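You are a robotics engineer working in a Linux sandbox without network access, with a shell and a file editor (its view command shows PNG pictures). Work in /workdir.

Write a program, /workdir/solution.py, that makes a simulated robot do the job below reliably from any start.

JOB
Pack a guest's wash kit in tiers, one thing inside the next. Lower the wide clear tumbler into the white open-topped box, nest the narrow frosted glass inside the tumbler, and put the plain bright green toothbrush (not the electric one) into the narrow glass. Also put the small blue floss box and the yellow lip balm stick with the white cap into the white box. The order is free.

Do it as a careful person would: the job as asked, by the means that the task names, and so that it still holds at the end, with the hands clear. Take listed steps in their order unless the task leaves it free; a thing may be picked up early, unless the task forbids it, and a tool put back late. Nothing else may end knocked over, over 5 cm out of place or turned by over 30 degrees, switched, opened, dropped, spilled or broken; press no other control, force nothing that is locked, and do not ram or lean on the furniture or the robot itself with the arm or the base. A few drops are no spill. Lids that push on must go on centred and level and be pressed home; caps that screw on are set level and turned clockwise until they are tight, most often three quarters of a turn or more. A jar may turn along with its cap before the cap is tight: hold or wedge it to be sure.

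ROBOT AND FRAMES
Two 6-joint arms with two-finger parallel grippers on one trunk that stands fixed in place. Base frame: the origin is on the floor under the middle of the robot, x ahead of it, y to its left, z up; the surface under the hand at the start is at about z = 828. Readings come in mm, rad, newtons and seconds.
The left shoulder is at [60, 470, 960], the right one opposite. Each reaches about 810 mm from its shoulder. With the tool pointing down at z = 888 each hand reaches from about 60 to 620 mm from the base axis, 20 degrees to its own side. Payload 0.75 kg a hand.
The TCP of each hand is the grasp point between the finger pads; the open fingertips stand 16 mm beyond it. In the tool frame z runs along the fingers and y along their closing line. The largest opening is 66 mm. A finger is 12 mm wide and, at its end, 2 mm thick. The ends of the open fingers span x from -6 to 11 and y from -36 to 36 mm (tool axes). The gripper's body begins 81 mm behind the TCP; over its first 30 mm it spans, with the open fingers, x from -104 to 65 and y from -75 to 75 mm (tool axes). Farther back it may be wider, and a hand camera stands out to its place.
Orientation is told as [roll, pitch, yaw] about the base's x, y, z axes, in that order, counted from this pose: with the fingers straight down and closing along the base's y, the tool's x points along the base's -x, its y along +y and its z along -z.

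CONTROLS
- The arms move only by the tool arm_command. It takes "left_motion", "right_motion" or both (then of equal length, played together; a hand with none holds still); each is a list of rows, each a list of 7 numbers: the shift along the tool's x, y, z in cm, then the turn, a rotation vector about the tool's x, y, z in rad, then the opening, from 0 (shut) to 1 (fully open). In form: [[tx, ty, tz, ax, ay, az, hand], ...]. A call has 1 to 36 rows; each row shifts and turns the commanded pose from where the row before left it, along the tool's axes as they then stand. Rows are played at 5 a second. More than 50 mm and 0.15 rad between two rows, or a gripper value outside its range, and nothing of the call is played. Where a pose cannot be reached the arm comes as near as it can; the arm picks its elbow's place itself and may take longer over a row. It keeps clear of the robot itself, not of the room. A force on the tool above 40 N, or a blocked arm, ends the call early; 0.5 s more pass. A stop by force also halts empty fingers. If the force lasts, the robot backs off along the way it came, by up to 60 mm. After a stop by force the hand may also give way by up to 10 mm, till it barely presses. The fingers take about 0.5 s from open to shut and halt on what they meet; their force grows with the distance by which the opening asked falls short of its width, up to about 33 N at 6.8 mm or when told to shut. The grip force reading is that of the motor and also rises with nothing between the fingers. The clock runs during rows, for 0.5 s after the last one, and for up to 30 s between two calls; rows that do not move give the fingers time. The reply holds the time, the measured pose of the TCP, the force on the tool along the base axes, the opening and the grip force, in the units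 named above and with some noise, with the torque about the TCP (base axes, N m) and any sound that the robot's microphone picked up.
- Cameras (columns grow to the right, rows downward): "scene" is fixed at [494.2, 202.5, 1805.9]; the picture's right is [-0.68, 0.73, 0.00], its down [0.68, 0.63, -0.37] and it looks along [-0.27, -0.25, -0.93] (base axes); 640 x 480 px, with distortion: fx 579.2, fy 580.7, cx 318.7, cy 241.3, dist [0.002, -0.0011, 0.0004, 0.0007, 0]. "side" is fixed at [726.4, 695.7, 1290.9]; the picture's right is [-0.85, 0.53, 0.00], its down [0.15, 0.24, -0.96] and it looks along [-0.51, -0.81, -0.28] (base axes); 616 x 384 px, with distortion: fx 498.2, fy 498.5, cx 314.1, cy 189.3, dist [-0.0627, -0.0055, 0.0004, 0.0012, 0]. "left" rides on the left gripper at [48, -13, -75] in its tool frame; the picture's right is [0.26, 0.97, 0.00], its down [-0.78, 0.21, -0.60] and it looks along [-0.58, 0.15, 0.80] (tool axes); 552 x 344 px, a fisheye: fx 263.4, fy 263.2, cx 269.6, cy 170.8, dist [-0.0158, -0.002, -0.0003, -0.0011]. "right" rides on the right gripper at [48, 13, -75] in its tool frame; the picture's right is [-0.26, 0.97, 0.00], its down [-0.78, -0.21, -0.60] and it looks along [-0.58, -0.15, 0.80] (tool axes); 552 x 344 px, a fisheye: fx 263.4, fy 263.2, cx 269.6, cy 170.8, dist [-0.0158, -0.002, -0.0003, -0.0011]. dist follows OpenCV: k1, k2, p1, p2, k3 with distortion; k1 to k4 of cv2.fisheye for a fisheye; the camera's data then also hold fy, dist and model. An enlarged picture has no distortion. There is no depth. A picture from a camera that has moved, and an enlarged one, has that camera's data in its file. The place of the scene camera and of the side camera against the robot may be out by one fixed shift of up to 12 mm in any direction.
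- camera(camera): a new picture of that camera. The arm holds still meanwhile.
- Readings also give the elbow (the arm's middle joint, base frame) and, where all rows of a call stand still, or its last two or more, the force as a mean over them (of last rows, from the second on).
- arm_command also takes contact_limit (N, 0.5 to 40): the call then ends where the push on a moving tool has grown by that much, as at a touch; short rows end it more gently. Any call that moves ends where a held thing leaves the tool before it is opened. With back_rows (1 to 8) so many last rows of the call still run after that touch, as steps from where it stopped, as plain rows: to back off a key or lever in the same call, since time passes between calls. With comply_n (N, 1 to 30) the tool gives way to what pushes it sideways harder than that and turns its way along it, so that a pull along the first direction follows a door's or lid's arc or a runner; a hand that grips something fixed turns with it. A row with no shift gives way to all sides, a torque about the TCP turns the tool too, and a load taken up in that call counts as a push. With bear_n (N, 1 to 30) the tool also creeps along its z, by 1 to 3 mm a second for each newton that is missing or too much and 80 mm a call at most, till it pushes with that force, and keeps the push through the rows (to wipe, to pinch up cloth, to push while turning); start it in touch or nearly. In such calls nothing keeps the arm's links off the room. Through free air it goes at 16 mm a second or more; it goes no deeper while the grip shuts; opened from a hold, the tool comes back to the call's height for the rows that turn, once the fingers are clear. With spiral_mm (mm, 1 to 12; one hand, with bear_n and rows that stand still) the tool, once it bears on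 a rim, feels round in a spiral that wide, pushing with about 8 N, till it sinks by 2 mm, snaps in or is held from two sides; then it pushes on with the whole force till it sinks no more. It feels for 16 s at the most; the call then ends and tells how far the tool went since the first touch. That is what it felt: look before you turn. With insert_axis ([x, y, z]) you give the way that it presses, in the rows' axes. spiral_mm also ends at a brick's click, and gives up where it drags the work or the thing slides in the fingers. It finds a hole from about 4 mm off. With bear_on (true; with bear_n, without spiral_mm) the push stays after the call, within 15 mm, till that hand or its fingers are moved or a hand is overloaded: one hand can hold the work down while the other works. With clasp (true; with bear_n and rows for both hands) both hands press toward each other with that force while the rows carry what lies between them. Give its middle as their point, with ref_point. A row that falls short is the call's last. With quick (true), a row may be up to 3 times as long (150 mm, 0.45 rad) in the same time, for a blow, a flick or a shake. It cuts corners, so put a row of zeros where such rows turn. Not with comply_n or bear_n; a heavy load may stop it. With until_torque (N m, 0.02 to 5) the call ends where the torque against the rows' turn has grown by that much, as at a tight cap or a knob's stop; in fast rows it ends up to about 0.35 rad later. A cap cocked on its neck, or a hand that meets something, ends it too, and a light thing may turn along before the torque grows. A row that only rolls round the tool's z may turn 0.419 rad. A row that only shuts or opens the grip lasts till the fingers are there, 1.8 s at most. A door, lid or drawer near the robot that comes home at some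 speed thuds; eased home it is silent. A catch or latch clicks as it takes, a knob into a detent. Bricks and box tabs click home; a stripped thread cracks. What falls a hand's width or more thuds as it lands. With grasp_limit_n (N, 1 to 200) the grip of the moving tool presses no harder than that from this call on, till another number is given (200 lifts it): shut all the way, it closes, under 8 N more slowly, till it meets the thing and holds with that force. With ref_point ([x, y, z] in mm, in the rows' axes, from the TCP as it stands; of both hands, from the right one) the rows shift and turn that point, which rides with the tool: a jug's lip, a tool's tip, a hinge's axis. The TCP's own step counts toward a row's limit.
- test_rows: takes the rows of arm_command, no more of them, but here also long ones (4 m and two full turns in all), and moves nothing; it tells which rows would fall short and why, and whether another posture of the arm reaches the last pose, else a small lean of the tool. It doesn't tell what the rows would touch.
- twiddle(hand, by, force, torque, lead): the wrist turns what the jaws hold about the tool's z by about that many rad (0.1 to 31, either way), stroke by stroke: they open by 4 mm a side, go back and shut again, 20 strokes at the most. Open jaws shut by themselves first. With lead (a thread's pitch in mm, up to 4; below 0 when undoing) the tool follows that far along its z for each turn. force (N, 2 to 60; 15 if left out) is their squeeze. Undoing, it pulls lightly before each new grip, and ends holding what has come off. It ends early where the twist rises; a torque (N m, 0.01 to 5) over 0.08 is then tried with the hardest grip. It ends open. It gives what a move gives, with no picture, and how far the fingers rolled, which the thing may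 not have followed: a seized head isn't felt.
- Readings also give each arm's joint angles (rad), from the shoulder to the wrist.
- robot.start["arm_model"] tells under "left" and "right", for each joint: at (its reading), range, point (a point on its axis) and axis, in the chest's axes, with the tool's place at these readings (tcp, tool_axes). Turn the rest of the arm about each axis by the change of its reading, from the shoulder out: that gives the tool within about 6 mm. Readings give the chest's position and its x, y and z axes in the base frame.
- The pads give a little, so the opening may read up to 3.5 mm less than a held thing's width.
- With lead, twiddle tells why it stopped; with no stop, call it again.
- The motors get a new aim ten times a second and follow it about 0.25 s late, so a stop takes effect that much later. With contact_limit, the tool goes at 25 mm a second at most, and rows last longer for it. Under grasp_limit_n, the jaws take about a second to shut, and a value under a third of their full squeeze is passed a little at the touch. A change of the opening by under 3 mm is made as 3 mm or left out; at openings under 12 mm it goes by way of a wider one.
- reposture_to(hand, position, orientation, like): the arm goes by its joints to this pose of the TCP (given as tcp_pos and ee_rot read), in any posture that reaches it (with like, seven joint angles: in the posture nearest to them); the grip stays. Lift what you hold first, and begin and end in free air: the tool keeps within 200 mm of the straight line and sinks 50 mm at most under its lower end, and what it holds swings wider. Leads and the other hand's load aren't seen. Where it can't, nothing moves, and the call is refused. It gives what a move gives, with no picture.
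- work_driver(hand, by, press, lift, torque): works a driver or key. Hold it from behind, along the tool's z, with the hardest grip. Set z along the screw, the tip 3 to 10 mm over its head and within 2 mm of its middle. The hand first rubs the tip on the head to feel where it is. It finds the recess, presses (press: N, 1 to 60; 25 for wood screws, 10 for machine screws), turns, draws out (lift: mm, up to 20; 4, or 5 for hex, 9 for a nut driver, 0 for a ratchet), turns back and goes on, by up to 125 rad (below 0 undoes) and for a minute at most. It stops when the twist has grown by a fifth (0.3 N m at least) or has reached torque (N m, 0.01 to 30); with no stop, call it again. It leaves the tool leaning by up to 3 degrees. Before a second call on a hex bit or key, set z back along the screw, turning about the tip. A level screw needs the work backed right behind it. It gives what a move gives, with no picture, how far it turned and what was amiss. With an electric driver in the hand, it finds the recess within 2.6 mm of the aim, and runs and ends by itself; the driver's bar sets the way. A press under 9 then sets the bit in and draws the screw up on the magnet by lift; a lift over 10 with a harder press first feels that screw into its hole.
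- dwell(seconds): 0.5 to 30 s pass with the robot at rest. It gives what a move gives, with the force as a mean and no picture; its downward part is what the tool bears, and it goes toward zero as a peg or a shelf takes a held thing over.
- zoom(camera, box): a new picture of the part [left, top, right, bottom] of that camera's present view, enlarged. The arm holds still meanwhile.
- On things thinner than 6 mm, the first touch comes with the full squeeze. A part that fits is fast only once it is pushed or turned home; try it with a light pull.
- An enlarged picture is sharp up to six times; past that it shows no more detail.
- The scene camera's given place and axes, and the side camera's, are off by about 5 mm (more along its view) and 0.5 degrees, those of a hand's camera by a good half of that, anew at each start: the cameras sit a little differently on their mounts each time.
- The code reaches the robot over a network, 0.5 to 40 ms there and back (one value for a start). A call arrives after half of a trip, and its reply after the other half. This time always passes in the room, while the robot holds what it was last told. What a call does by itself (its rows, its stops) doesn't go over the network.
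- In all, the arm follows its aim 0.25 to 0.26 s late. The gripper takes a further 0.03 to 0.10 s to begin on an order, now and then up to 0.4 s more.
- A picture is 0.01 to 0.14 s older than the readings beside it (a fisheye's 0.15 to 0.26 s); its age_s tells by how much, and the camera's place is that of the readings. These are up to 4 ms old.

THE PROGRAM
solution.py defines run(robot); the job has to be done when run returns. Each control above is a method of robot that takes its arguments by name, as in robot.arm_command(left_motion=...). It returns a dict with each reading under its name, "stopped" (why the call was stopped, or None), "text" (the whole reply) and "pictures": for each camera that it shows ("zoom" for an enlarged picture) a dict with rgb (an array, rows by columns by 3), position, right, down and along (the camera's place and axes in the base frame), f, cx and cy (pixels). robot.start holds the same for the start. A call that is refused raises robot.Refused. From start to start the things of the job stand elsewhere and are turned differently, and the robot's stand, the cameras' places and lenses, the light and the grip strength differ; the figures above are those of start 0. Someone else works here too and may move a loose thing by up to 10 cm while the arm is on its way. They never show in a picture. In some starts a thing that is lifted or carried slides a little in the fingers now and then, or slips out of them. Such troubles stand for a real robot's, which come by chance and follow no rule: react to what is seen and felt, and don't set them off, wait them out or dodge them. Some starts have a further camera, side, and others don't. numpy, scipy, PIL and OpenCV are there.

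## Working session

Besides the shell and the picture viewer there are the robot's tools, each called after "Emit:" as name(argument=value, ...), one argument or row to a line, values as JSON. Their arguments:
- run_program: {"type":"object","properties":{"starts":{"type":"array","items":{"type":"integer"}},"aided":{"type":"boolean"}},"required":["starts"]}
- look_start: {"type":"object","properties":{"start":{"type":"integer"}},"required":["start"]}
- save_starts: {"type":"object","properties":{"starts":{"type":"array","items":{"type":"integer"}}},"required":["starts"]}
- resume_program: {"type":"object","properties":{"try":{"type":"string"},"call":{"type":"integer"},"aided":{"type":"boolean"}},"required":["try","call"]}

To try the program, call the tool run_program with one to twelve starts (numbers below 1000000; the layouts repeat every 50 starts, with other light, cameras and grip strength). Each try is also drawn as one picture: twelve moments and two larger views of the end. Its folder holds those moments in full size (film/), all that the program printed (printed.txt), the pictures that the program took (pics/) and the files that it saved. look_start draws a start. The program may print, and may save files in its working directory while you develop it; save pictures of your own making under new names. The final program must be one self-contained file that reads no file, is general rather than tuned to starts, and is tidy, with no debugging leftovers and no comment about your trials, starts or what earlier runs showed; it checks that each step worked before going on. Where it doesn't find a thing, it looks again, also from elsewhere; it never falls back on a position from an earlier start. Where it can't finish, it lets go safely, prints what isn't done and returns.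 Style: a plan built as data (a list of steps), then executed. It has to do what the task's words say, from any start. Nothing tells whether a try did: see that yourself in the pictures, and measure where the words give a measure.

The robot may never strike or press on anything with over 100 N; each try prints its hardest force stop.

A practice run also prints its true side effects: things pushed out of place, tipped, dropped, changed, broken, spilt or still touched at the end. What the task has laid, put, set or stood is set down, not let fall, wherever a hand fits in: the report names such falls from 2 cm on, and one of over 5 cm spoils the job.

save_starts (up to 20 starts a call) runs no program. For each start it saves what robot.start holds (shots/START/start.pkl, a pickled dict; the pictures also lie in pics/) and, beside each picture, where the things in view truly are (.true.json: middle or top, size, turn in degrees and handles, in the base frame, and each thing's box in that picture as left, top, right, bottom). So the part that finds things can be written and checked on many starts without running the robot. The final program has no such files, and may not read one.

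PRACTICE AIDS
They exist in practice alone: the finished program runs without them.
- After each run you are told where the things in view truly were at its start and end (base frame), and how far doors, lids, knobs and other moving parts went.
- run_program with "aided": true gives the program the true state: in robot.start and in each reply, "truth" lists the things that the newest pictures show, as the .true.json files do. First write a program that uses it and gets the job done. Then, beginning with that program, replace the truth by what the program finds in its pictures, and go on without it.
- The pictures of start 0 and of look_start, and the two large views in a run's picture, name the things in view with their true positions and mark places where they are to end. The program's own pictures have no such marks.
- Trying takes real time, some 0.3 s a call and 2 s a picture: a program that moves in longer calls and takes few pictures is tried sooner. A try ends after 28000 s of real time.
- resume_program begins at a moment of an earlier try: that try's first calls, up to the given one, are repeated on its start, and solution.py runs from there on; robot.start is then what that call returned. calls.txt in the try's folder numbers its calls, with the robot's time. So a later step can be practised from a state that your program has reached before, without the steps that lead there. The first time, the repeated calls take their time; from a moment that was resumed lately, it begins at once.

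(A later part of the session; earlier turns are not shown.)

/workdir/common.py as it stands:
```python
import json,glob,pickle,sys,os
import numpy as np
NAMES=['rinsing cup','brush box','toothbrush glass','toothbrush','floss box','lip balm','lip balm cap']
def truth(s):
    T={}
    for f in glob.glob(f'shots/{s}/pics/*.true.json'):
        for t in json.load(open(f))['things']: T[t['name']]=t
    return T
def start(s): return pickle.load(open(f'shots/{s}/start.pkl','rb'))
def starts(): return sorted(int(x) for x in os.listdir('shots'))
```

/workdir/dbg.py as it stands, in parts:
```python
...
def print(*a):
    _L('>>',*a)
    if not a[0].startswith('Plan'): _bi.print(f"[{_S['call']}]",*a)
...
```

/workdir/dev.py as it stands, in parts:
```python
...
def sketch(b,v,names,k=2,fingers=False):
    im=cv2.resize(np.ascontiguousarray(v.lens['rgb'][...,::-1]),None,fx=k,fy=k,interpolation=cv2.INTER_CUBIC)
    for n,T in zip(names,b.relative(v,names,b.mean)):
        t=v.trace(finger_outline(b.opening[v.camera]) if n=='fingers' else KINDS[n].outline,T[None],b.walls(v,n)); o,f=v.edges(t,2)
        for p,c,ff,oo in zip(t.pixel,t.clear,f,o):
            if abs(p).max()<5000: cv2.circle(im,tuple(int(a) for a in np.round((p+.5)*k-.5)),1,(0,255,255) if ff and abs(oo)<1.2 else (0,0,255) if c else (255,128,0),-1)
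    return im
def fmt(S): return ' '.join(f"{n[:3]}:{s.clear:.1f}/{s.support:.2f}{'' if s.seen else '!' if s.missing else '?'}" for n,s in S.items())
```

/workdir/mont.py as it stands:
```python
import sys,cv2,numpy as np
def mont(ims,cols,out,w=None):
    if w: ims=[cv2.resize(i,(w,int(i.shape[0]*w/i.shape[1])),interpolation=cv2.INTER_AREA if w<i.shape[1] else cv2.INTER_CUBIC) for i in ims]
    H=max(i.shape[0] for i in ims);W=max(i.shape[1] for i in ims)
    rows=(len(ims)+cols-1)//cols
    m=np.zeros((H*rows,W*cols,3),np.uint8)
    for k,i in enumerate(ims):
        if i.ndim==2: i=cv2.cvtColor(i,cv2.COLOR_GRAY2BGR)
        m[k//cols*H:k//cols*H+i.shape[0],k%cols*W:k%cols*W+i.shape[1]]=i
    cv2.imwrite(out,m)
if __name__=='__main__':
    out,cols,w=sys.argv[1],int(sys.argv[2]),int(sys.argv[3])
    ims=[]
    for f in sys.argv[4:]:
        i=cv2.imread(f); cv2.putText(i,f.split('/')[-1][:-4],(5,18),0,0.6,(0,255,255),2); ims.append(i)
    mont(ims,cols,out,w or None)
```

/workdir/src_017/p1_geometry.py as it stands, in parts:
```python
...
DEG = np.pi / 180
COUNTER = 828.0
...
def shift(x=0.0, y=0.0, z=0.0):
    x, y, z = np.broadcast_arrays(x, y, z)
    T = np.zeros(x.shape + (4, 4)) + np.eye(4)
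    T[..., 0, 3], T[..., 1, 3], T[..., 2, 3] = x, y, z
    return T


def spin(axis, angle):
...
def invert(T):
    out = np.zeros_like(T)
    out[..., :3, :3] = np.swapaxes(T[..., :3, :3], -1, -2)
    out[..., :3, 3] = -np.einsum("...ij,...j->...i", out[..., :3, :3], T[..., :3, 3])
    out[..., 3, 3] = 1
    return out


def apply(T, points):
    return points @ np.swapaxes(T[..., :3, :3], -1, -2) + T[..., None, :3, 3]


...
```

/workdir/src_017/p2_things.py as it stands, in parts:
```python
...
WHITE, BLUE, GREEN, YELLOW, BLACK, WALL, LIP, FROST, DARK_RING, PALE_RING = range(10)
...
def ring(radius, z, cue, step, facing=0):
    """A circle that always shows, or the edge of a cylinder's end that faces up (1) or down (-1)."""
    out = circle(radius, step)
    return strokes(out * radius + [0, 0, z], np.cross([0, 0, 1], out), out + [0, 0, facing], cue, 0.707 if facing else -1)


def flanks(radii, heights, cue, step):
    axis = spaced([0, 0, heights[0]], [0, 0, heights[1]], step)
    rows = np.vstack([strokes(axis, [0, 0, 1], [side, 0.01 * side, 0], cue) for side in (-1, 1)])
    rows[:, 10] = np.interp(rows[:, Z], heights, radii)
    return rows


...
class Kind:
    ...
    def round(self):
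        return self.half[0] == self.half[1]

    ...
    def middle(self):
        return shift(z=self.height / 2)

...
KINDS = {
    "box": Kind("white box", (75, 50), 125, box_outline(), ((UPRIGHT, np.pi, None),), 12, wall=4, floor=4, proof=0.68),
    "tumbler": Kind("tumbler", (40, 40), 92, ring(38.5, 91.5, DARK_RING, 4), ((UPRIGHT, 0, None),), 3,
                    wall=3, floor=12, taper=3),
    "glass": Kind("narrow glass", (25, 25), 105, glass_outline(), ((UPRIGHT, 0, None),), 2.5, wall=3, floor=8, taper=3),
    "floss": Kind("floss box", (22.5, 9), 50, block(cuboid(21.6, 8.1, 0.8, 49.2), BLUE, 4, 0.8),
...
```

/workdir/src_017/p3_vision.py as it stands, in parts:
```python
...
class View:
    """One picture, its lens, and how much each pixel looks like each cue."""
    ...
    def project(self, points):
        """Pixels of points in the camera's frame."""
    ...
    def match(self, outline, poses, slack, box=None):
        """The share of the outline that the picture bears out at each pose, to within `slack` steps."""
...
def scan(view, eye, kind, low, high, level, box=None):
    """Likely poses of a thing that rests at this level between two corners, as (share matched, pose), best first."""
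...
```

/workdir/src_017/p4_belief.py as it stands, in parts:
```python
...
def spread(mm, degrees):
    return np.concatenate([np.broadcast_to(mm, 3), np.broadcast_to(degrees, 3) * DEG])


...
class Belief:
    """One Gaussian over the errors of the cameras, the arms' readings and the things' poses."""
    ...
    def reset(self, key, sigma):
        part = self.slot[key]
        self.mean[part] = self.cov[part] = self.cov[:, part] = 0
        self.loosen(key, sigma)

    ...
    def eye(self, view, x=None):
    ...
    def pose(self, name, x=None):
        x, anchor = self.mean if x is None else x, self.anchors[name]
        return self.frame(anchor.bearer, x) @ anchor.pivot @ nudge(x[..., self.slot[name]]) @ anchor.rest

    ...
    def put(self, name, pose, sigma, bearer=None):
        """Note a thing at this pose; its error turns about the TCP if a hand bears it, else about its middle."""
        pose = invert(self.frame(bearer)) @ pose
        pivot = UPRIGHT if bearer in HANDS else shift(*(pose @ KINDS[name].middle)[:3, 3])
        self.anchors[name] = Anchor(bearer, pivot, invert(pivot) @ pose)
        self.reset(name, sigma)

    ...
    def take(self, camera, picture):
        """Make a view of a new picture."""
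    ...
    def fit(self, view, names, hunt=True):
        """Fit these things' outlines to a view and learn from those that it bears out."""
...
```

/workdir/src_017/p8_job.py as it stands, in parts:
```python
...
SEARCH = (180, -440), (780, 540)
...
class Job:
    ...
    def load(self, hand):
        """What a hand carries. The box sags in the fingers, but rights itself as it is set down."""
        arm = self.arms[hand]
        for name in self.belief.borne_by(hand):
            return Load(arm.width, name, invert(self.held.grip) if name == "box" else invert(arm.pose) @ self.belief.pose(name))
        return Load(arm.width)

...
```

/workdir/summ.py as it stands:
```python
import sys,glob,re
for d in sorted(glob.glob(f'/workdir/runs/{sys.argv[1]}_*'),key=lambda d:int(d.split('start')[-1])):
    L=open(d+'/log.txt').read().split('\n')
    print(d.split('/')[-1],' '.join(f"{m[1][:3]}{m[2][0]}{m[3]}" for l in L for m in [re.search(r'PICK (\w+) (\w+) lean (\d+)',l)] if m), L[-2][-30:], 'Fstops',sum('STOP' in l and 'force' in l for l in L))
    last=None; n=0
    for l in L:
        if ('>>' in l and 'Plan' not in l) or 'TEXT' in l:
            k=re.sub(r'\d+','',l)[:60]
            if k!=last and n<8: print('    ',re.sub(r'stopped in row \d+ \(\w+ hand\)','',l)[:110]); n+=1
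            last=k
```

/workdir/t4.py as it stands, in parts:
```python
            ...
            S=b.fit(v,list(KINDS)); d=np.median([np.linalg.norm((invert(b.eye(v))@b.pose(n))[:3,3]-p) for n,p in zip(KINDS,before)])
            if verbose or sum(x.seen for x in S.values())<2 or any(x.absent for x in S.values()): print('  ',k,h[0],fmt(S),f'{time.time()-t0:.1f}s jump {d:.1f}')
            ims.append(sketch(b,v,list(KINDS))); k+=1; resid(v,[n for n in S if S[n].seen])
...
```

Emit:
run_program(
  starts=[50,51,52,53,54,55,56,57,58,59,60,61],
  aided=true,
)

```text
start 50: the program ran to its end; ended at 698 s after 432 calls; force stops 0; side effects: none; picture: runs/018_start50/film.png
truly, at the start (base frame, mm): rinsing cup middle [306.0, 235.0, 874.0], turned -5.0 degrees; brush box middle [502.0, 63.0, 890.0], turned -3.0 degrees; toothbrush glass middle [581.0, -44.0, 881.0], turned 89.0 degrees; toothbrush middle [284.0, -20.0, 833.0], turned -90.0 degrees; floss box middle [364.0, 116.0, 853.0], turned -149.0 degrees; lip balm middle [330.0, -110.0, 856.0], turned -90.0 degrees; lip balm cap middle [330.0, -110.0, 881.0], turned -90.0 degrees; cleaning sponge middle [550.0, 240.0, 843.0]; soap dispenser pump middle [638.0, 270.0, 988.0], slid to -0.0 (shut 0.0, open 14.0)
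truly, at the end (base frame, mm): rinsing cup middle [453.0, 100.0, 878.0], turned 72.0 degrees; brush box middle [424.0, 102.0, 890.0], turned -3.0 degrees; toothbrush glass middle [454.0, 103.0, 897.0], turned 128.0 degrees; toothbrush middle [471.0, 96.0, 942.0], turned -30.0 degrees; floss box middle [380.0, 83.0, 857.0], turned 177.0 degrees; lip balm middle [396.0, 102.0, 860.0], turned -66.0 degrees; ultraviolet box start button middle [513.0, 390.0, 861.0], slid to -0.0 (shut 0.0, open 3.0); ultraviolet box lid middle [584.0, 470.0, 885.0], turned to -0.0 degrees (shut 0.0, open 100.0); ultraviolet box middle [566.0, 470.0, 853.0], turned -90.0 degrees; basin tap lever middle [675.0, -575.0, 1027.0], turned to -0.0 degrees (shut 0.0, open 26.0); soap dispenser pump middle [638.0, 270.0, 988.0], slid to -0.0 (shut 0.0, open 14.0); battery tester middle [580.0, 670.0, 848.0], turned -84.0 degrees
truly, parts that move: soap dispenser pump slides from 0 (shut) to 14 (open) mm: -0 at the start, -0 to -0 on the way, -0 at the end; ultraviolet box start button slides from 0 (shut) to 3 (open) mm: -0 at the start, -0 to -0 on the way, -0 at the end; ultraviolet box lid turns from 0 (shut) to 100 (open) degrees: -0 at the start, -0 to -0 on the way, -0 at the end; basin tap lever turns from 0 (shut) to 26 (open) degrees: -0 at the start, -0 to -0 on the way, -0 at the end; battery tester test button slides from 0 (shut) to 3 (open) mm: -0 at the start, -0 to -0 on the way, -0 at the end
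[71] Trouble: the white box is not where it was
[432] The wash kit is packed.

start 51: the program ran to its end; ended at 681 s after 476 calls; force stops 0; side effects: none; picture: runs/018_start51/film.png
truly, at the start (base frame, mm): rinsing cup middle [491.0, 191.0, 874.0], turned -144.0 degrees; brush box middle [444.0, 19.0, 890.0], turned -171.0 degrees; toothbrush glass middle [541.0, -140.0, 881.0], turned 34.0 degrees; toothbrush middle [334.0, -70.0, 833.0], turned -90.0 degrees; floss box middle [324.0, 104.0, 853.0], turned 10.0 degrees; lip balm middle [380.0, -160.0, 856.0], turned -90.0 degrees; lip balm cap middle [380.0, -160.0, 881.0], turned -90.0 degrees
truly, at the end (base frame, mm): rinsing cup middle [465.0, 24.0, 878.0], turned -135.0 degrees; brush box middle [442.0, 20.0, 890.0], turned -171.0 degrees; toothbrush glass middle [464.0, 23.0, 897.0], turned -2.0 degrees; toothbrush middle [446.0, 24.0, 943.0], turned 173.0 degrees; floss box middle [397.0, 33.0, 857.0], turned 10.0 degrees; lip balm middle [386.0, 7.0, 860.0], turned -155.0 degrees; ultraviolet box start button middle [563.0, 340.0, 861.0], slid to -0.0 (shut 0.0, open 3.0); ultraviolet box lid middle [634.0, 420.0, 885.0], turned to -0.0 degrees (shut 0.0, open 100.0); ultraviolet box middle [616.0, 420.0, 853.0], turned -90.0 degrees
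truly, parts that move: ultraviolet box start button slides from 0 (shut) to 3 (open) mm: -0 at the start, -0 to -0 on the way, -0 at the end; ultraviolet box lid turns from 0 (shut) to 100 (open) degrees: -0 at the start, -0 to -0 on the way, -0 at the end; soap dispenser pump slides from 0 (shut) to 14 (open) mm: -0 at the start, -0 to -0 on the way, -0 at the end; battery tester test button slides from 0 (shut) to 3 (open) mm: -0 at the start, -0 to -0 on the way, -0 at the end; battery charger power switch turns from 0 (shut) to 12 (open) degrees: -0 at the start, -0 to -0 on the way, -0 at the end; middle vanity drawer slides from 0 (shut) to 350 (open) mm: 0 at the start, 0 to 0 on the way, 0 at the end; top vanity drawer slides from 0 (shut) to 350 (open) mm: 0 at the start, 0 to 0 on the way, 0 at the end
[476] The wash kit is packed.

start 52: the program ran to its end; ended at 679 s after 487 calls; force stops 0; side effects: none; picture: runs/018_start52/film.png
truly, at the start (base frame, mm): rinsing cup middle [484.0, 103.0, 874.0], turned -48.0 degrees; brush box middle [472.0, -55.0, 890.0], turned 49.0 degrees; toothbrush glass middle [547.0, -195.0, 881.0], turned 126.0 degrees; toothbrush middle [334.0, -170.0, 833.0], turned -90.0 degrees; floss box middle [294.0, 94.0, 853.0], turned 154.0 degrees; lip balm middle [380.0, -260.0, 856.0], turned -90.0 degrees; lip balm cap middle [380.0, -260.0, 881.0], turned -90.0 degrees; battery tester test button middle [596.0, 516.0, 851.0], slid to -0.0 (shut 0.0, open 3.0); rechargeable battery middle [580.0, 600.0, 853.0], turned -80.0 degrees; ultraviolet box lid middle [634.0, 320.0, 885.0], turned to -0.0 degrees (shut 0.0, open 100.0); battery tester middle [630.0, 520.0, 848.0], turned -84.0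 degrees; rechargeable battery middle [600.0, 635.0, 853.0], turned -80.0 degrees; ultraviolet box middle [616.0, 320.0, 853.0], turned -90.0 degrees; ultraviolet box start button middle [563.0, 240.0, 861.0], slid to -0.0 (shut 0.0, open 3.0)
truly, at the end (base frame, mm): rinsing cup middle [490.0, -34.0, 878.0], turned 4.0 degrees; brush box middle [474.0, -56.0, 890.0], turned 49.0 degrees; toothbrush glass middle [491.0, -32.0, 897.0], turned -168.0 degrees; toothbrush middle [493.0, -28.0, 946.0], turned 92.0 degrees; floss box middle [431.0, -73.0, 857.0], turned -129.0 degrees; lip balm middle [443.0, -95.0, 860.0], turned 165.0 degrees; rechargeable battery middle [580.0, 600.0, 853.0], turned -80.0 degrees
truly, parts that move: battery tester test button slides from 0 (shut) to 3 (open) mm: -0 at the start, -0 to -0 on the way, -0 at the end; ultraviolet box lid turns from 0 (shut) to 100 (open) degrees: -0 at the start, -0 to -0 on the way, -0 at the end; ultraviolet box start button slides from 0 (shut) to 3 (open) mm: -0 at the start, -0 to -0 on the way, -0 at the end; soap dispenser pump slides from 0 (shut) to 14 (open) mm: -0 at the start, -0 to -0 on the way, -0 at the end; top vanity drawer slides from 0 (shut) to 350 (open) mm: 0 at the start, 0 to 0 on the way, 0 at the end; middle vanity drawer slides from 0 (shut) to 350 (open) mm: 0 at the start, 0 to 0 on the way, 0 at the end
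[487] The wash kit is packed.

start 53: the program ran to its end; ended at 668 s after 457 calls; force stops 0; side effects: none; picture: runs/018_start53/film.png
truly, at the start (base frame, mm): rinsing cup middle [367.0, 171.0, 874.0], turned -68.0 degrees; brush box middle [508.0, 31.0, 890.0], turned 160.0 degrees; toothbrush glass middle [462.0, -151.0, 881.0], turned 166.0 degrees; toothbrush middle [334.0, -70.0, 833.0], turned -90.0 degrees; floss box middle [370.0, 87.0, 853.0], turned 3.0 degrees; lip balm middle [380.0, -160.0, 856.0], turned -90.0 degrees; lip balm cap middle [380.0, -160.0, 881.0], turned -90.0 degrees; cleaning sponge middle [600.0, 190.0, 843.0]
truly, at the end (base frame, mm): rinsing cup middle [481.0, 39.0, 878.0], turned -163.0 degrees; brush box middle [511.0, 30.0, 890.0], turned 160.0 degrees; toothbrush glass middle [480.0, 39.0, 897.0], turned 57.0 degrees; toothbrush middle [465.0, 38.0, 943.0], turned 124.0 degrees; floss box middle [556.0, 38.0, 857.0], turned -22.0 degrees; lip balm middle [560.0, 15.0, 860.0], turned 7.0 degrees; ultraviolet box start button middle [563.0, 340.0, 861.0], slid to -0.0 (shut 0.0, open 3.0); ultraviolet box lid middle [634.0, 420.0, 885.0], turned to -0.0 degrees (shut 0.0, open 100.0); ultraviolet box middle [616.0, 420.0, 853.0], turned -90.0 degrees
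truly, parts that move: ultraviolet box start button slides from 0 (shut) to 3 (open) mm: -0 at the start, -0 to -0 on the way, -0 at the end; ultraviolet box lid turns from 0 (shut) to 100 (open) degrees: -0 at the start, -0 to -0 on the way, -0 at the end; soap dispenser pump slides from 0 (shut) to 14 (open) mm: -0 at the start, -0 to -0 on the way, -0 at the end; battery tester test button slides from 0 (shut) to 3 (open) mm: -0 at the start, -0 to -0 on the way, -0 at the end; battery charger power switch turns from 0 (shut) to 12 (open) degrees: -0 at the start, -0 to -0 on the way, -0 at the end; top vanity drawer slides from 0 (shut) to 350 (open) mm: 0 at the start, 0 to 0 on the way, 0 at the end; middle vanity drawer slides from 0 (shut) to 350 (open) mm: 0 at the start, 0 to 0 on the way, 0 at the end; basin tap lever turns from 0 (shut) to 26 (open) degrees: -0 at the start, -0 to -0 on the way, -0 at the end
[180] Trouble: the left arm stopped in row 5 (left hand): the held thing left the tool; the commanded pose is now the measured one
[457] The wash kit is packed.

start 54: the program ran to its end; ended at 475 s after 354 calls; force stops 0; side effects: none; picture: runs/018_start54/film.png
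truly, at the start (base frame, mm): rinsing cup middle [330.0, 58.0, 874.0], turned 25.0 degrees; brush box middle [517.0, -13.0, 890.0], turned -130.0 degrees; toothbrush glass middle [417.0, -289.0, 881.0], turned 118.0 degrees; toothbrush middle [284.0, -120.0, 833.0], turned -90.0 degrees; floss box middle [286.0, -27.0, 853.0], turned 142.0 degrees; lip balm middle [330.0, -210.0, 856.0], turned -90.0 degrees; lip balm cap middle [330.0, -210.0, 881.0], turned -90.0 degrees; soap dispenser pump middle [638.0, 170.0, 988.0], slid to -0.0 (shut 0.0, open 14.0); cleaning sponge middle [550.0, 140.0, 843.0]; ultraviolet box start button middle [513.0, 290.0, 861.0], slid to -0.0 (shut 0.0, open 3.0)
truly, at the end (base frame, mm): rinsing cup middle [531.0, 5.0, 878.0], turned -28.0 degrees; brush box middle [515.0, -14.0, 890.0], turned -130.0 degrees; toothbrush glass middle [531.0, 5.0, 897.0], turned 3.0 degrees; toothbrush middle [534.0, 10.0, 946.0], turned 109.0 degrees; floss box middle [504.0, -62.0, 857.0], turned 51.0 degrees; lip balm middle [494.0, -42.0, 860.0], turned 140.0 degrees; battery tester test button middle [546.0, 566.0, 851.0], slid to -0.0 (shut 0.0, open 3.0); ultraviolet box lid middle [584.0, 370.0, 885.0], turned to -0.0 degrees (shut 0.0, open 100.0); ultraviolet box start button middle [513.0, 290.0, 861.0], slid to -0.0 (shut 0.0, open 3.0); rechargeable battery middle [530.0, 650.0, 853.0], turned -80.0 degrees; ultraviolet box middle [566.0, 370.0, 853.0], turned -90.0 degrees; battery tester middle [580.0, 570.0, 848.0], turned -84.0 degrees; rechargeable battery middle [550.0, 685.0, 853.0], turned -80.0 degrees; basin tap lever middle [675.0, -675.0, 1027.0], turned to -0.0 degrees (shut 0.0, open 26.0)
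truly, parts that move: soap dispenser pump slides from 0 (shut) to 14 (open) mm: -0 at the start, -0 to -0 on the way, -0 at the end; ultraviolet box start button slides from 0 (shut) to 3 (open) mm: -0 at the start, -0 to -0 on the way, -0 at the end; ultraviolet box lid turns from 0 (shut) to 100 (open) degrees: -0 at the start, -0 to -0 on the way, -0 at the end; basin tap lever turns from 0 (shut) to 26 (open) degrees: -0 at the start, -0 to -0 on the way, -0 at the end; battery tester test button slides from 0 (shut) to 3 (open) mm: -0 at the start, -0 to -0 on the way, -0 at the end; top vanity drawer slides from 0 (shut) to 350 (open) mm: 0 at the start, 0 to 0 on the way, 0 at the end; middle vanity drawer slides from 0 (shut) to 350 (open) mm: 0 at the start, 0 to 0 on the way, 0 at the end
[354] The wash kit is packed.

start 55: the program ran to its end; ended at 615 s after 395 calls; force stops 0; side effects: none; picture: runs/018_start55/film.png
truly, at the start (base frame, mm): rinsing cup middle [336.0, -18.0, 874.0], turned 70.0 degrees; brush box middle [553.0, 3.0, 890.0], turned -166.0 degrees; toothbrush glass middle [573.0, -166.0, 881.0], turned 110.0 degrees; toothbrush middle [334.0, -120.0, 833.0], turned -90.0 degrees; floss box middle [380.0, 163.0, 853.0], turned -132.0 degrees; lip balm middle [380.0, -210.0, 856.0], turned -90.0 degrees; lip balm cap middle [380.0, -210.0, 881.0], turned -90.0 degrees; cleaning sponge middle [600.0, 140.0, 843.0]; soap dispenser pump middle [688.0, 170.0, 988.0], slid to -0.0 (shut 0.0, open 14.0)
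truly, at the end (base frame, mm): rinsing cup middle [566.0, 2.0, 878.0], turned 37.0 degrees; brush box middle [539.0, -7.0, 890.0], turned -157.0 degrees; toothbrush glass middle [568.0, 0.0, 897.0], turned 99.0 degrees; toothbrush middle [568.0, 4.0, 946.0], turned 112.0 degrees; floss box middle [507.0, -43.0, 857.0], turned 23.0 degrees; lip balm middle [500.0, -25.0, 860.0], turned 131.0 degrees; ultraviolet box start button middle [563.0, 290.0, 861.0], slid to -0.0 (shut 0.0, open 3.0); rechargeable battery middle [580.0, 650.0, 853.0], turned -80.0 degrees; ultraviolet box lid middle [634.0, 370.0, 885.0], turned to -0.0 degrees (shut 0.0, open 100.0); ultraviolet box middle [616.0, 370.0, 853.0], turned -90.0 degrees
truly, parts that move: soap dispenser pump slides from 0 (shut) to 14 (open) mm: -0 at the start, -0 to -0 on the way, -0 at the end; ultraviolet box start button slides from 0 (shut) to 3 (open) mm: -0 at the start, -0 to -0 on the way, -0 at the end; ultraviolet box lid turns from 0 (shut) to 100 (open) degrees: -0 at the start, -0 to -0 on the way, -0 at the end; battery tester test button slides from 0 (shut) to 3 (open) mm: -0 at the start, -0 to -0 on the way, -0 at the end; basin tap lever turns from 0 (shut) to 26 (open) degrees: -0 at the start, -0 to -0 on the way, -0 at the end; top vanity drawer slides from 0 (shut) to 350 (open) mm: 0 at the start, 0 to 0 on the way, 0 at the end; middle vanity drawer slides from 0 (shut) to 350 (open) mm: 0 at the start, 0 to 0 on the way, 0 at the end
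[47] Trouble: the right arm stopped in row 7 (right hand): the held thing left the tool; the commanded pose is now the measured one
[395] The wash kit is packed.

start 56: the program ran to its end; ended at 764 s after 524 calls; force stops 0; side effects: none; picture: runs/018_start56/film.png
truly, at the start (base frame, mm): rinsing cup middle [445.0, 155.0, 874.0], turned 76.0 degrees; brush box middle [613.0, -21.0, 890.0], turned 78.0 degrees; toothbrush glass middle [500.0, -253.0, 881.0], turned 11.0 degrees; toothbrush middle [384.0, -120.0, 833.0], turned -90.0 degrees; floss box middle [367.0, 129.0, 853.0], turned -78.0 degrees; lip balm middle [430.0, -210.0, 856.0], turned -90.0 degrees; lip balm cap middle [430.0, -210.0, 881.0], turned -90.0 degrees
truly, at the end (base frame, mm): rinsing cup middle [585.0, -20.0, 878.0], turned 5.0 degrees; brush box middle [591.0, 5.0, 890.0], turned 78.0 degrees; toothbrush glass middle [588.0, -18.0, 897.0], turned -47.0 degrees; toothbrush middle [577.0, -28.0, 944.0], turned 156.0 degrees; floss box middle [580.0, 52.0, 857.0], turned -102.0 degrees; lip balm middle [599.0, 49.0, 860.0], turned 56.0 degrees
truly, parts that move: ultraviolet box start button slides from 0 (shut) to 3 (open) mm: -0 at the start, -0 to -0 on the way, -0 at the end; soap dispenser pump slides from 0 (shut) to 14 (open) mm: -0 at the start, -0 to -0 on the way, -0 at the end; ultraviolet box lid turns from 0 (shut) to 100 (open) degrees: -0 at the start, -0 to -0 on the way, -0 at the end; battery tester test button slides from 0 (shut) to 3 (open) mm: -0 at the start, -0 to -0 on the way, -0 at the end; battery charger power switch turns from 0 (shut) to 12 (open) degrees: -0 at the start, -0 to -0 on the way, -0 at the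 end; top vanity drawer slides from 0 (shut) to 350 (open) mm: 0 at the start, 0 to 0 on the way, 0 at the end
[462] Trouble: the toothbrush is not where it was
[524] The wash kit is packed.

start 57: the program ran to its end; ended at 692 s after 472 calls; force stops 0; side effects: none; picture: runs/018_start57/film.png
truly, at the start (base frame, mm): rinsing cup middle [511.0, 195.0, 874.0], turned -46.0 degrees; brush box middle [621.0, 44.0, 890.0], turned -168.0 degrees; toothbrush glass middle [660.0, -146.0, 881.0], turned -141.0 degrees; toothbrush middle [384.0, -20.0, 833.0], turned -90.0 degrees; floss box middle [399.0, 42.0, 853.0], turned -21.0 degrees; lip balm middle [430.0, -110.0, 856.0], turned -90.0 degrees; lip balm cap middle [430.0, -110.0, 881.0], turned -90.0 degrees
truly, at the end (base frame, mm): rinsing cup middle [615.0, 61.0, 878.0], turned 25.0 degrees; brush box middle [593.0, 56.0, 890.0], turned -170.0 degrees; toothbrush glass middle [613.0, 60.0, 897.0], turned -132.0 degrees; toothbrush middle [627.0, 72.0, 945.0], turned 39.0 degrees; floss box middle [545.0, 68.0, 857.0], turned -169.0 degrees; lip balm middle [538.0, 40.0, 860.0], turned -162.0 degrees; ultraviolet box start button middle [613.0, 390.0, 861.0], slid to -0.0 (shut 0.0, open 3.0)
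truly, parts that move: ultraviolet box start button slides from 0 (shut) to 3 (open) mm: -0 at the start, -0 to -0 on the way, -0 at the end; soap dispenser pump slides from 0 (shut) to 14 (open) mm: -0 at the start, -0 to -0 on the way, -0 at the end; ultraviolet box lid turns from 0 (shut) to 100 (open) degrees: -0 at the start, -0 to -0 on the way, -0 at the end; battery tester test button slides from 0 (shut) to 3 (open) mm: -0 at the start, -0 to -0 on the way, -0 at the end; battery charger power switch turns from 0 (shut) to 12 (open) degrees: -0 at the start, -0 to -0 on the way, -0 at the end; middle vanity drawer slides from 0 (shut) to 350 (open) mm: 0 at the start, 0 to 0 on the way, 0 at the end; top vanity drawer slides from 0 (shut) to 350 (open) mm: 0 at the start, 0 to 0 on the way, 0 at the end
[472] The wash kit is packed.

start 58: the program ran to its end; ended at 569 s after 420 calls; force stops 0; side effects: none; picture: runs/018_start58/film.png
truly, at the start (base frame, mm): rinsing cup middle [390.0, -21.0, 874.0], turned -66.0 degrees; brush box middle [596.0, -60.0, 890.0], turned -94.0 degrees; toothbrush glass middle [486.0, -89.0, 881.0], turned -10.0 degrees; toothbrush middle [334.0, -120.0, 833.0], turned -90.0 degrees; floss box middle [329.0, 131.0, 853.0], turned 9.0 degrees; lip balm middle [380.0, -210.0, 856.0], turned -90.0 degrees; lip balm cap middle [380.0, -210.0, 881.0], turned -90.0 degrees; ultraviolet box lid middle [634.0, 370.0, 885.0], turned to -0.0 degrees (shut 0.0, open 100.0); battery tester test button middle [596.0, 566.0, 851.0], slid to -0.0 (shut 0.0, open 3.0); ultraviolet box start button middle [563.0, 290.0, 861.0], slid to -0.0 (shut 0.0, open 3.0); ultraviolet box middle [616.0, 370.0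, 853.0], turned -90.0 degrees; rechargeable battery middle [580.0, 650.0, 853.0], turned -80.0 degrees; battery tester middle [630.0, 570.0, 848.0], turned -84.0 degrees; rechargeable battery middle [600.0, 685.0, 853.0], turned -80.0 degrees; soap dispenser pump middle [688.0, 170.0, 988.0], slid to -0.0 (shut 0.0, open 14.0)
truly, at the end (base frame, mm): rinsing cup middle [591.0, -49.0, 878.0], turned -73.0 degrees; brush box middle [589.0, -74.0, 890.0], turned -94.0 degrees; toothbrush glass middle [588.0, -48.0, 897.0], turned -6.0 degrees; toothbrush middle [586.0, -46.0, 946.0], turned 143.0 degrees; floss box middle [608.0, -116.0, 857.0], turned -94.0 degrees; lip balm middle [586.0, -122.0, 860.0], turned -167.0 degrees; ultraviolet box start button middle [563.0, 290.0, 861.0], slid to -0.0 (shut 0.0, open 3.0); ultraviolet box lid middle [634.0, 370.0, 885.0], turned to -0.0 degrees (shut 0.0, open 100.0); rechargeable battery middle [580.0, 650.0, 853.0], turned -80.0 degrees; ultraviolet box middle [616.0, 370.0, 853.0], turned -90.0 degrees
truly, parts that move: ultraviolet box lid turns from 0 (shut) to 100 (open) degrees: -0 at the start, -0 to -0 on the way, -0 at the end; battery tester test button slides from 0 (shut) to 3 (open) mm: -0 at the start, -0 to -0 on the way, -0 at the end; ultraviolet box start button slides from 0 (shut) to 3 (open) mm: -0 at the start, -0 to -0 on the way, -0 at the end; soap dispenser pump slides from 0 (shut) to 14 (open) mm: -0 at the start, -0 to -0 on the way, -0 at the end; top vanity drawer slides from 0 (shut) to 350 (open) mm: 0 at the start, 0 to 0 on the way, 0 at the end; middle vanity drawer slides from 0 (shut) to 350 (open) mm: 0 at the start, 0 to 0 on the way, 0 at the end
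[420] The wash kit is packed.

start 59: the program ran to its end; ended at 636 s after 456 calls; force stops 0; side effects: none; picture: runs/018_start59/film.png
truly, at the start (base frame, mm): rinsing cup middle [396.0, 232.0, 874.0], turned -17.0 degrees; brush box middle [540.0, 64.0, 890.0], turned 162.0 degrees; toothbrush glass middle [486.0, -181.0, 881.0], turned 138.0 degrees; toothbrush middle [334.0, -70.0, 833.0], turned -90.0 degrees; floss box middle [286.0, 144.0, 853.0], turned 98.0 degrees; lip balm middle [380.0, -160.0, 856.0], turned -90.0 degrees; lip balm cap middle [380.0, -160.0, 881.0], turned -90.0 degrees
truly, at the end (base frame, mm): rinsing cup middle [543.0, 80.0, 878.0], turned 22.0 degrees; brush box middle [520.0, 88.0, 890.0], turned 161.0 degrees; toothbrush glass middle [544.0, 82.0, 897.0], turned -121.0 degrees; toothbrush middle [535.0, 93.0, 944.0], turned 60.0 degrees; floss box middle [485.0, 123.0, 857.0], turned 162.0 degrees; lip balm middle [467.0, 105.0, 860.0], turned -159.0 degrees; ultraviolet box start button middle [563.0, 340.0, 861.0], slid to -0.0 (shut 0.0, open 3.0); ultraviolet box lid middle [634.0, 420.0, 885.0], turned to -0.0 degrees (shut 0.0, open 100.0); ultraviolet box middle [616.0, 420.0, 853.0], turned -90.0 degrees
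truly, parts that move: ultraviolet box start button slides from 0 (shut) to 3 (open) mm: -0 at the start, -0 to -0 on the way, -0 at the end; ultraviolet box lid turns from 0 (shut) to 100 (open) degrees: -0 at the start, -0 to -0 on the way, -0 at the end; soap dispenser pump slides from 0 (shut) to 14 (open) mm: -0 at the start, -0 to -0 on the way, -0 at the end; battery tester test button slides from 0 (shut) to 3 (open) mm: -0 at the start, -0 to -0 on the way, -0 at the end; battery charger power switch turns from 0 (shut) to 12 (open) degrees: -0 at the start, -0 to -0 on the way, -0 at the end; electric toothbrush power button slides from 0 (shut) to 3 (open) mm: -0 at the start, -0 to -0 on the way, -0 at the end; top vanity drawer slides from 0 (shut) to 350 (open) mm: 0 at the start, 0 to 0 on the way, 0 at the end; middle vanity drawer slides from 0 (shut) to 350 (open) mm: 0 at the start, 0 to 0 on the way, 0 at the end
[456] The wash kit is packed.

start 60: the program ran to its end; ended at 724 s after 480 calls; force stops 0; side effects: none; picture: runs/018_start60/film.png
truly, at the start (base frame, mm): rinsing cup middle [372.0, 43.0, 874.0], turned -81.0 degrees; brush box middle [569.0, -44.0, 890.0], turned -155.0 degrees; toothbrush glass middle [439.0, -171.0, 881.0], turned -41.0 degrees; toothbrush middle [334.0, -70.0, 833.0], turned -90.0 degrees; floss box middle [342.0, 146.0, 853.0], turned -91.0 degrees; lip balm middle [380.0, -160.0, 856.0], turned -90.0 degrees; lip balm cap middle [380.0, -160.0, 881.0], turned -90.0 degrees
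truly, at the end (base frame, mm): rinsing cup middle [593.0, 57.0, 878.0], turned -14.0 degrees; brush box middle [568.0, 46.0, 890.0], turned -156.0 degrees; toothbrush glass middle [595.0, 59.0, 897.0], turned 29.0 degrees; toothbrush middle [600.0, 61.0, 946.0], turned 41.0 degrees; floss box middle [520.0, 49.0, 857.0], turned -158.0 degrees; lip balm middle [525.0, 27.0, 860.0], turned -153.0 degrees; ultraviolet box start button middle [563.0, 340.0, 861.0], slid to -0.0 (shut 0.0, open 3.0); ultraviolet box lid middle [634.0, 420.0, 885.0], turned to -0.0 degrees (shut 0.0, open 100.0); ultraviolet box middle [616.0, 420.0, 853.0], turned -90.0 degrees
truly, parts that move: ultraviolet box start button slides from 0 (shut) to 3 (open) mm: -0 at the start, -0 to -0 on the way, -0 at the end; ultraviolet box lid turns from 0 (shut) to 100 (open) degrees: -0 at the start, -0 to -0 on the way, -0 at the end; soap dispenser pump slides from 0 (shut) to 14 (open) mm: -0 at the start, -0 to -0 on the way, -0 at the end; battery tester test button slides from 0 (shut) to 3 (open) mm: -0 at the start, -0 to -0 on the way, -0 at the end; battery charger power switch turns from 0 (shut) to 12 (open) degrees: -0 at the start, -0 to -0 on the way, -0 at the end
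[67] Trouble: the white box is not where it was
[480] The wash kit is packed.

start 61: the program ran to its end; ended at 739 s after 469 calls; force stops 0; side effects: none; picture: runs/018_start61/film.png
truly, at the start (base frame, mm): rinsing cup middle [539.0, 180.0, 874.0], turned 94.0 degrees; brush box middle [587.0, 48.0, 890.0], turned -2.0 degrees; toothbrush glass middle [515.0, -216.0, 881.0], turned -68.0 degrees; toothbrush middle [384.0, -20.0, 833.0], turned -90.0 degrees; floss box middle [468.0, 260.0, 853.0], turned -19.0 degrees; lip balm middle [430.0, -110.0, 856.0], turned -90.0 degrees; lip balm cap middle [430.0, -110.0, 881.0], turned -90.0 degrees
truly, at the end (base frame, mm): rinsing cup middle [610.0, 47.0, 878.0], turned 117.0 degrees; brush box middle [586.0, 45.0, 890.0], turned -2.0 degrees; toothbrush glass middle [613.0, 48.0, 897.0], turned 125.0 degrees; toothbrush middle [601.0, 56.0, 945.0], turned 66.0 degrees; floss box middle [546.0, 70.0, 857.0], turned -1.0 degrees; lip balm middle [530.0, 49.0, 860.0], turned 177.0 degrees
truly, parts that move: ultraviolet box start button slides from 0 (shut) to 3 (open) mm: -0 at the start, -0 to -0 on the way, -0 at the end; soap dispenser pump slides from 0 (shut) to 14 (open) mm: -0 at the start, -0 to -0 on the way, -0 at the end; ultraviolet box lid turns from 0 (shut) to 100 (open) degrees: -0 at the start, -0 to -0 on the way, -0 at the end; battery tester test button slides from 0 (shut) to 3 (open) mm: -0 at the start, -0 to -0 on the way, -0 at the end; battery charger power switch turns from 0 (shut) to 12 (open) degrees: -0 at the start, -0 to -0 on the way, -0 at the end; basin tap lever turns from 0 (shut) to 26 (open) degrees: -0 at the start, -0 to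 -0 on the way, -0 at the end; top vanity drawer slides from 0 (shut) to 350 (open) mm: 0 at the start, 0 to 0 on the way, 0 at the end; middle vanity drawer slides from 0 (shut) to 350 (open) mm: 0 at the start, 0 to 0 on the way, 0 at the end
[37] Trouble: the tumbler is not where it was
[469] The wash kit is packed.
```

```bash
cd /workdir && python3 summ.py 018 | grep -v packed; cat > t27.py <<'E'
from dev import *
from common import *
def pic(f):
    d=json.load(open(f[:-4]+'.json')); d['rgb']=cv2.imread(f)[...,::-1]; return d
ims=[]
for f,(cx,cy,r) in {'403_zoom':(325,250,170),'412_left':(270,125,60),'422_right':(298,172,50),'402_scene':(None,None,45)}.items():
    v=View('scene',pic(f'runs/016_start6/pics/{f}.png'))
    if cx is None: cx,cy=v.project(apply(invert(v.read),np.array([[428,42,851.]])))[0].astype(int)
    c=v.cues[FROST*v.height:(FROST+1)*v.height][cy-r:cy+r,cx-r:cx+r]; print(f,c.min(),c.max())
    ims+=[cv2.resize(np.ascontiguousarray(v.lens['rgb'][cy-r:cy+r,cx-r:cx+r,::-1]),(400,400),interpolation=cv2.INTER_CUBIC)]
    ims+=[cv2.cvtColor(cv2.resize(np.clip((c+14)*18,0,255).astype(np.uint8),(400,400),interpolation=cv2.INTER_CUBIC),cv2.COLOR_GRAY2BGR)]
mont(ims,4,'v/a.png',400)
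E
python3 t27.py
```

```text
018_start50 flol20 boxl30 tuml20 flol20 flol0 ball40 ball10 glar50 glal30 brul70 32 697s] END real 2592 cpu 182 Fstops 0
     [71 144s] >> Trouble: the white box is not where it was
018_start51 tuml0 flol20 boxl30 tuml0 flol0 balr30 ball20 glar40 glal30 boxl20 brur70 76 680s] END real 2595 cpu 116 Fstops 0
018_start52 glar30 boxr30 tuml30 tumr10 flol30 flor0 balr10 glar30 boxr0 boxr30 brur70 87 678s] END real 2829 cpu 162 Fstops 0
018_start53 tuml0 boxl30 tuml0 flol0 balr30 ball20 glar30 glal20 boxl30 brur70 57 667s] END real 2462 cpu 113 Fstops 0
     [180 281s] >> Trouble: the left arm : the held thing left the tool; the commanded pose is now the measured one
018_start54 boxr40 tumr20 flor0 balr0 glar20 boxr40 brur70 354 473s] END real 1653 cpu 56 Fstops 0
018_start55 glar30 boxr50 tumr0 flol20 flor0 balr10 glar30 boxr50 brur70 95 614s] END real 2559 cpu 174 Fstops 0
     [47 117s] >> Trouble: the right arm : the held thing left the tool; the commanded pose is now the measured one
018_start56 boxr50 tuml0 boxl30 tuml0 flol0 balr50 ball10 glar30 glal30 boxl40 brur70 brur70 524 763s] END real 2664 cpu 97 Fstops 0
     [462 670s] >> Trouble: the toothbrush is not where it was
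018_start57 tuml0 boxl40 tuml0 flol0 balr40 ball20 glar60 glal20 boxl40 brul70 472 691s] END real 2366 cpu 81 Fstops 0
018_start58 glar40 boxr50 tumr10 flol30 flor0 balr10 glar40 boxr40 brur70 20 567s] END real 2188 cpu 111 Fstops 0
018_start59 tuml0 boxl30 tuml0 flol0 balr30 ball20 glar30 glal20 boxl10 brul50 456 635s] END real 2290 cpu 90 Fstops 0
018_start60 glar0 boxr40 boxl40 tuml0 flol0 balr40 ball10 glar30 glal20 boxl40 brul70 80 723s] END real 2782 cpu 188 Fstops 0
     [67 143s] >> Trouble: the white box is not where it was
018_start61 tuml20 tuml0 flol0 boxl50 tuml0 flol0 balr40 ball20 glar40 glal30 boxl50 brul70 69 738s] END real 2656 cpu 184 Fstops 0
     [37 103s] >> Trouble: the tumbler is not where it was
403_zoom -13.265591 0.51158047
412_left -13.445081 1.6344275
422_right -11.708631 0.29817644
402_scene -12.635854 -0.82953954
```

View /workdir/v/a.png

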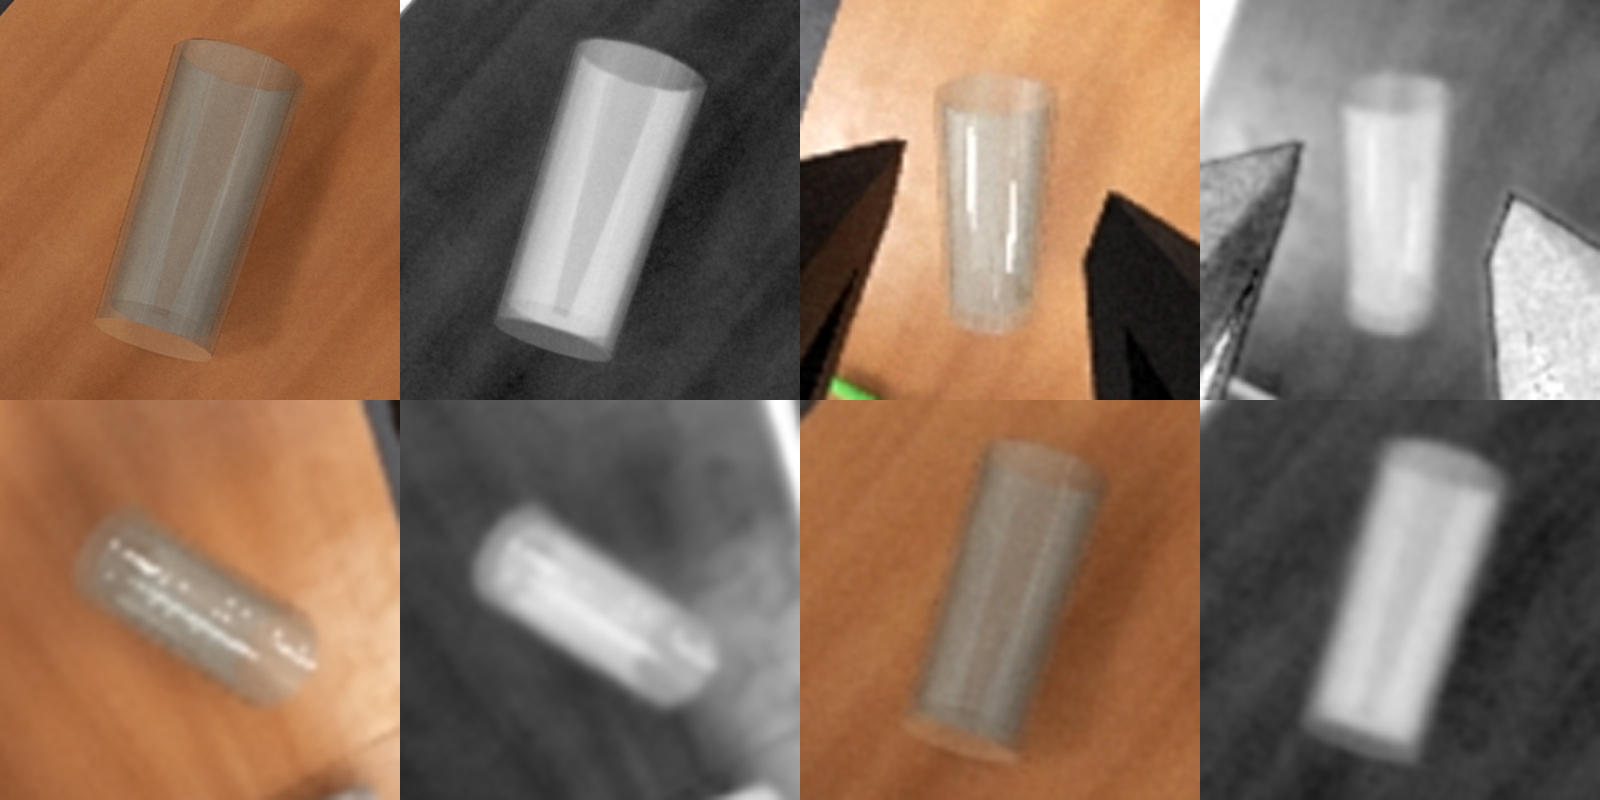

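```bash
cd /workdir && cat > t26.py <<'E'
from dev import *
from common import *
def pic(f):
    d=json.load(open(f[:-4]+'.json')); d['rgb']=cv2.imread(f)[...,::-1]; return d
k=KINDS['glass']; L=shift(-52.5,0,22)@spin(Y,np.pi/2-3/105)
def mk(d): return np.vstack([flanks((22.1-d,24.9-d),(3,102),FROST,5),ring(25-d,105,FROST,5,1),ring(22-d,0,FROST,5,-1)])
ims=[]
for d in (0.2,0.7):
  k=replace(k,rests=((L,2*np.pi,None),),grain=7,outline=mk(d)); KINDS['glass']=k
  for f in ['402_scene','403_zoom','404_zoom','412_left','422_right','410_left','420_right']:
    v=View('scene',pic(f'runs/016_start6/pics/{f}.png')); t0=time.time()
    F=scan(v,v.read,k,*(SEARCH if 'zoom' not in f else ((415,28),(440,55))),COUNTER)
    print(f,f'{time.time()-t0:.1f}s',[(float(round(s,2)),*(P@k.middle)[:2,3].round().tolist(),round(np.arctan2(P[1,2],P[0,2])/DEG)) for s,P in F])
    for flip in (0,np.pi):
        P=F[0][1]@k.middle@spin(Y,flip)@invert(k.middle)
        b=Belief(start(0)); b.reset('scene',spread(.3,.02)); b.take('scene',v.lens); b.put('glass',P,spread((4,4,0),(0,0,5)))
        S=b.fit(v,['glass']); print('   ',flip,fmt(S),S['glass'].count,v.match(k.outline,invert(b.eye(v))@b.pose('glass')[None],2.5))
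        if f in ('403_zoom','412_left') and d==0.7: ims.append(sketch(b,v,['glass'],2))
mont(ims,2,'v/a.png',800)
E
python3 t26.py
```

```text
402_scene 7.8s [(0.99, 426.0, 43.0, -67), (0.79, 770.0, -48.0, -71), (0.74, 497.0, 366.0, -20), (0.72, 767.0, 179.0, 56)]
    0 gla:1.0/0.54? 37 [0.99]
    3.141592653589793 gla:1.0/0.74 51 [0.99]
403_zoom 0.0s [(0.92, 427.0, 43.0, -67)]
    0 gla:1.0/0.70 48 [0.86]
    3.141592653589793 gla:1.0/0.99 68 [0.99]
404_zoom 0.0s [(0.91, 427.0, 43.0, -66)]
    0 gla:1.0/0.71 49 [0.88]
    3.141592653589793 gla:1.0/0.99 68 [0.99]
412_left 4.5s [(0.97, 425.0, 40.0, -69), (0.76, 652.0, 126.0, 107), (0.71, 784.0, 168.0, -7), (0.61, 376.0, -176.0, -95)]
    0 gla:1.0/0.70 48 [0.96]
    3.141592653589793 gla:1.0/0.70 48 [0.92]
422_right 4.9s [(0.99, 430.0, 35.0, 110), (0.94, 426.0, 47.0, -72), (0.79, 319.0, 249.0, -84), (0.79, 326.0, 178.0, -81)]
    0 gla:1.0/0.41? 28 [0.99]
    3.141592653589793 gla:1.0/0.54? 37 [0.99]
410_left 4.9s [(0.84, 427.0, 22.0, 117), (0.71, 408.0, 48.0, 126), (0.71, 750.0, 172.0, 26), (0.67, 680.0, 133.0, 33)]
    0 gla:1.0/0.54? 37 [0.84]
    3.141592653589793 gla:1.0/0.39? 27 [0.84]
420_right 4.8s [(0.82, 431.0, 38.0, 113), (0.73, 776.0, -87.0, 122), (0.66, 561.0, 414.0, -94), (0.63, 752.0, -290.0, 95)]
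    0 gla:0.8/0.54? 28 [0.81]
    3.141592653589793 gla:0.8/0.69 36 [0.75]
402_scene 4.9s [(0.99, 425.0, 44.0, -67), (0.8, 771.0, -48.0, -71), (0.73, 498.0, 367.0, -21), (0.71, 766.0, 179.0, 57)]
    0 gla:1.0/0.55 38 [0.98]
    3.141592653589793 gla:1.0/0.68 47 [0.99]
403_zoom 0.0s [(0.96, 427.0, 43.0, -67)]
    0 gla:1.0/0.59 41 [0.91]
    3.141592653589793 gla:1.0/0.74 51 [0.99]
404_zoom 0.0s [(0.96, 427.0, 43.0, -67)]
    0 gla:1.0/0.68 47 [0.9]
    3.141592653589793 gla:1.0/0.83 57 [0.99]
412_left 4.6s [(0.98, 424.0, 41.0, -68), (0.74, 652.0, 126.0, 107), (0.71, 784.0, 167.0, -7), (0.68, 414.0, 69.0, -69)]
    0 gla:1.0/0.68 47 [0.97]
    3.141592653589793 gla:1.0/0.71 49 [0.95]
422_right 5.2s [(0.99, 430.0, 34.0, 109), (0.96, 427.0, 47.0, -71), (0.79, 319.0, 250.0, -84), (0.78, 327.0, 179.0, -81)]
    0 gla:1.0/0.53? 36 [0.99]
    3.141592653589793 gla:1.0/0.59 41 [0.97]
410_left 5.6s [(0.86, 427.0, 22.0, 117), (0.72, 407.0, 49.0, 127), (0.68, 680.0, 133.0, 33), (0.65, 740.0, 168.0, 23)]
    0 gla:1.0/0.43? 30 [0.85]
    3.141592653589793 gla:1.0/0.41? 28 [0.84]
420_right 5.7s [(0.82, 430.0, 38.0, 114), (0.73, 776.0, -86.0, 122), (0.68, 562.0, 412.0, -95), (0.67, 751.0, -63.0, 136)]
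    0 gla:0.8/0.50? 26 [0.81]
    3.141592653589793 gla:0.8/0.70 37 [0.78]
```

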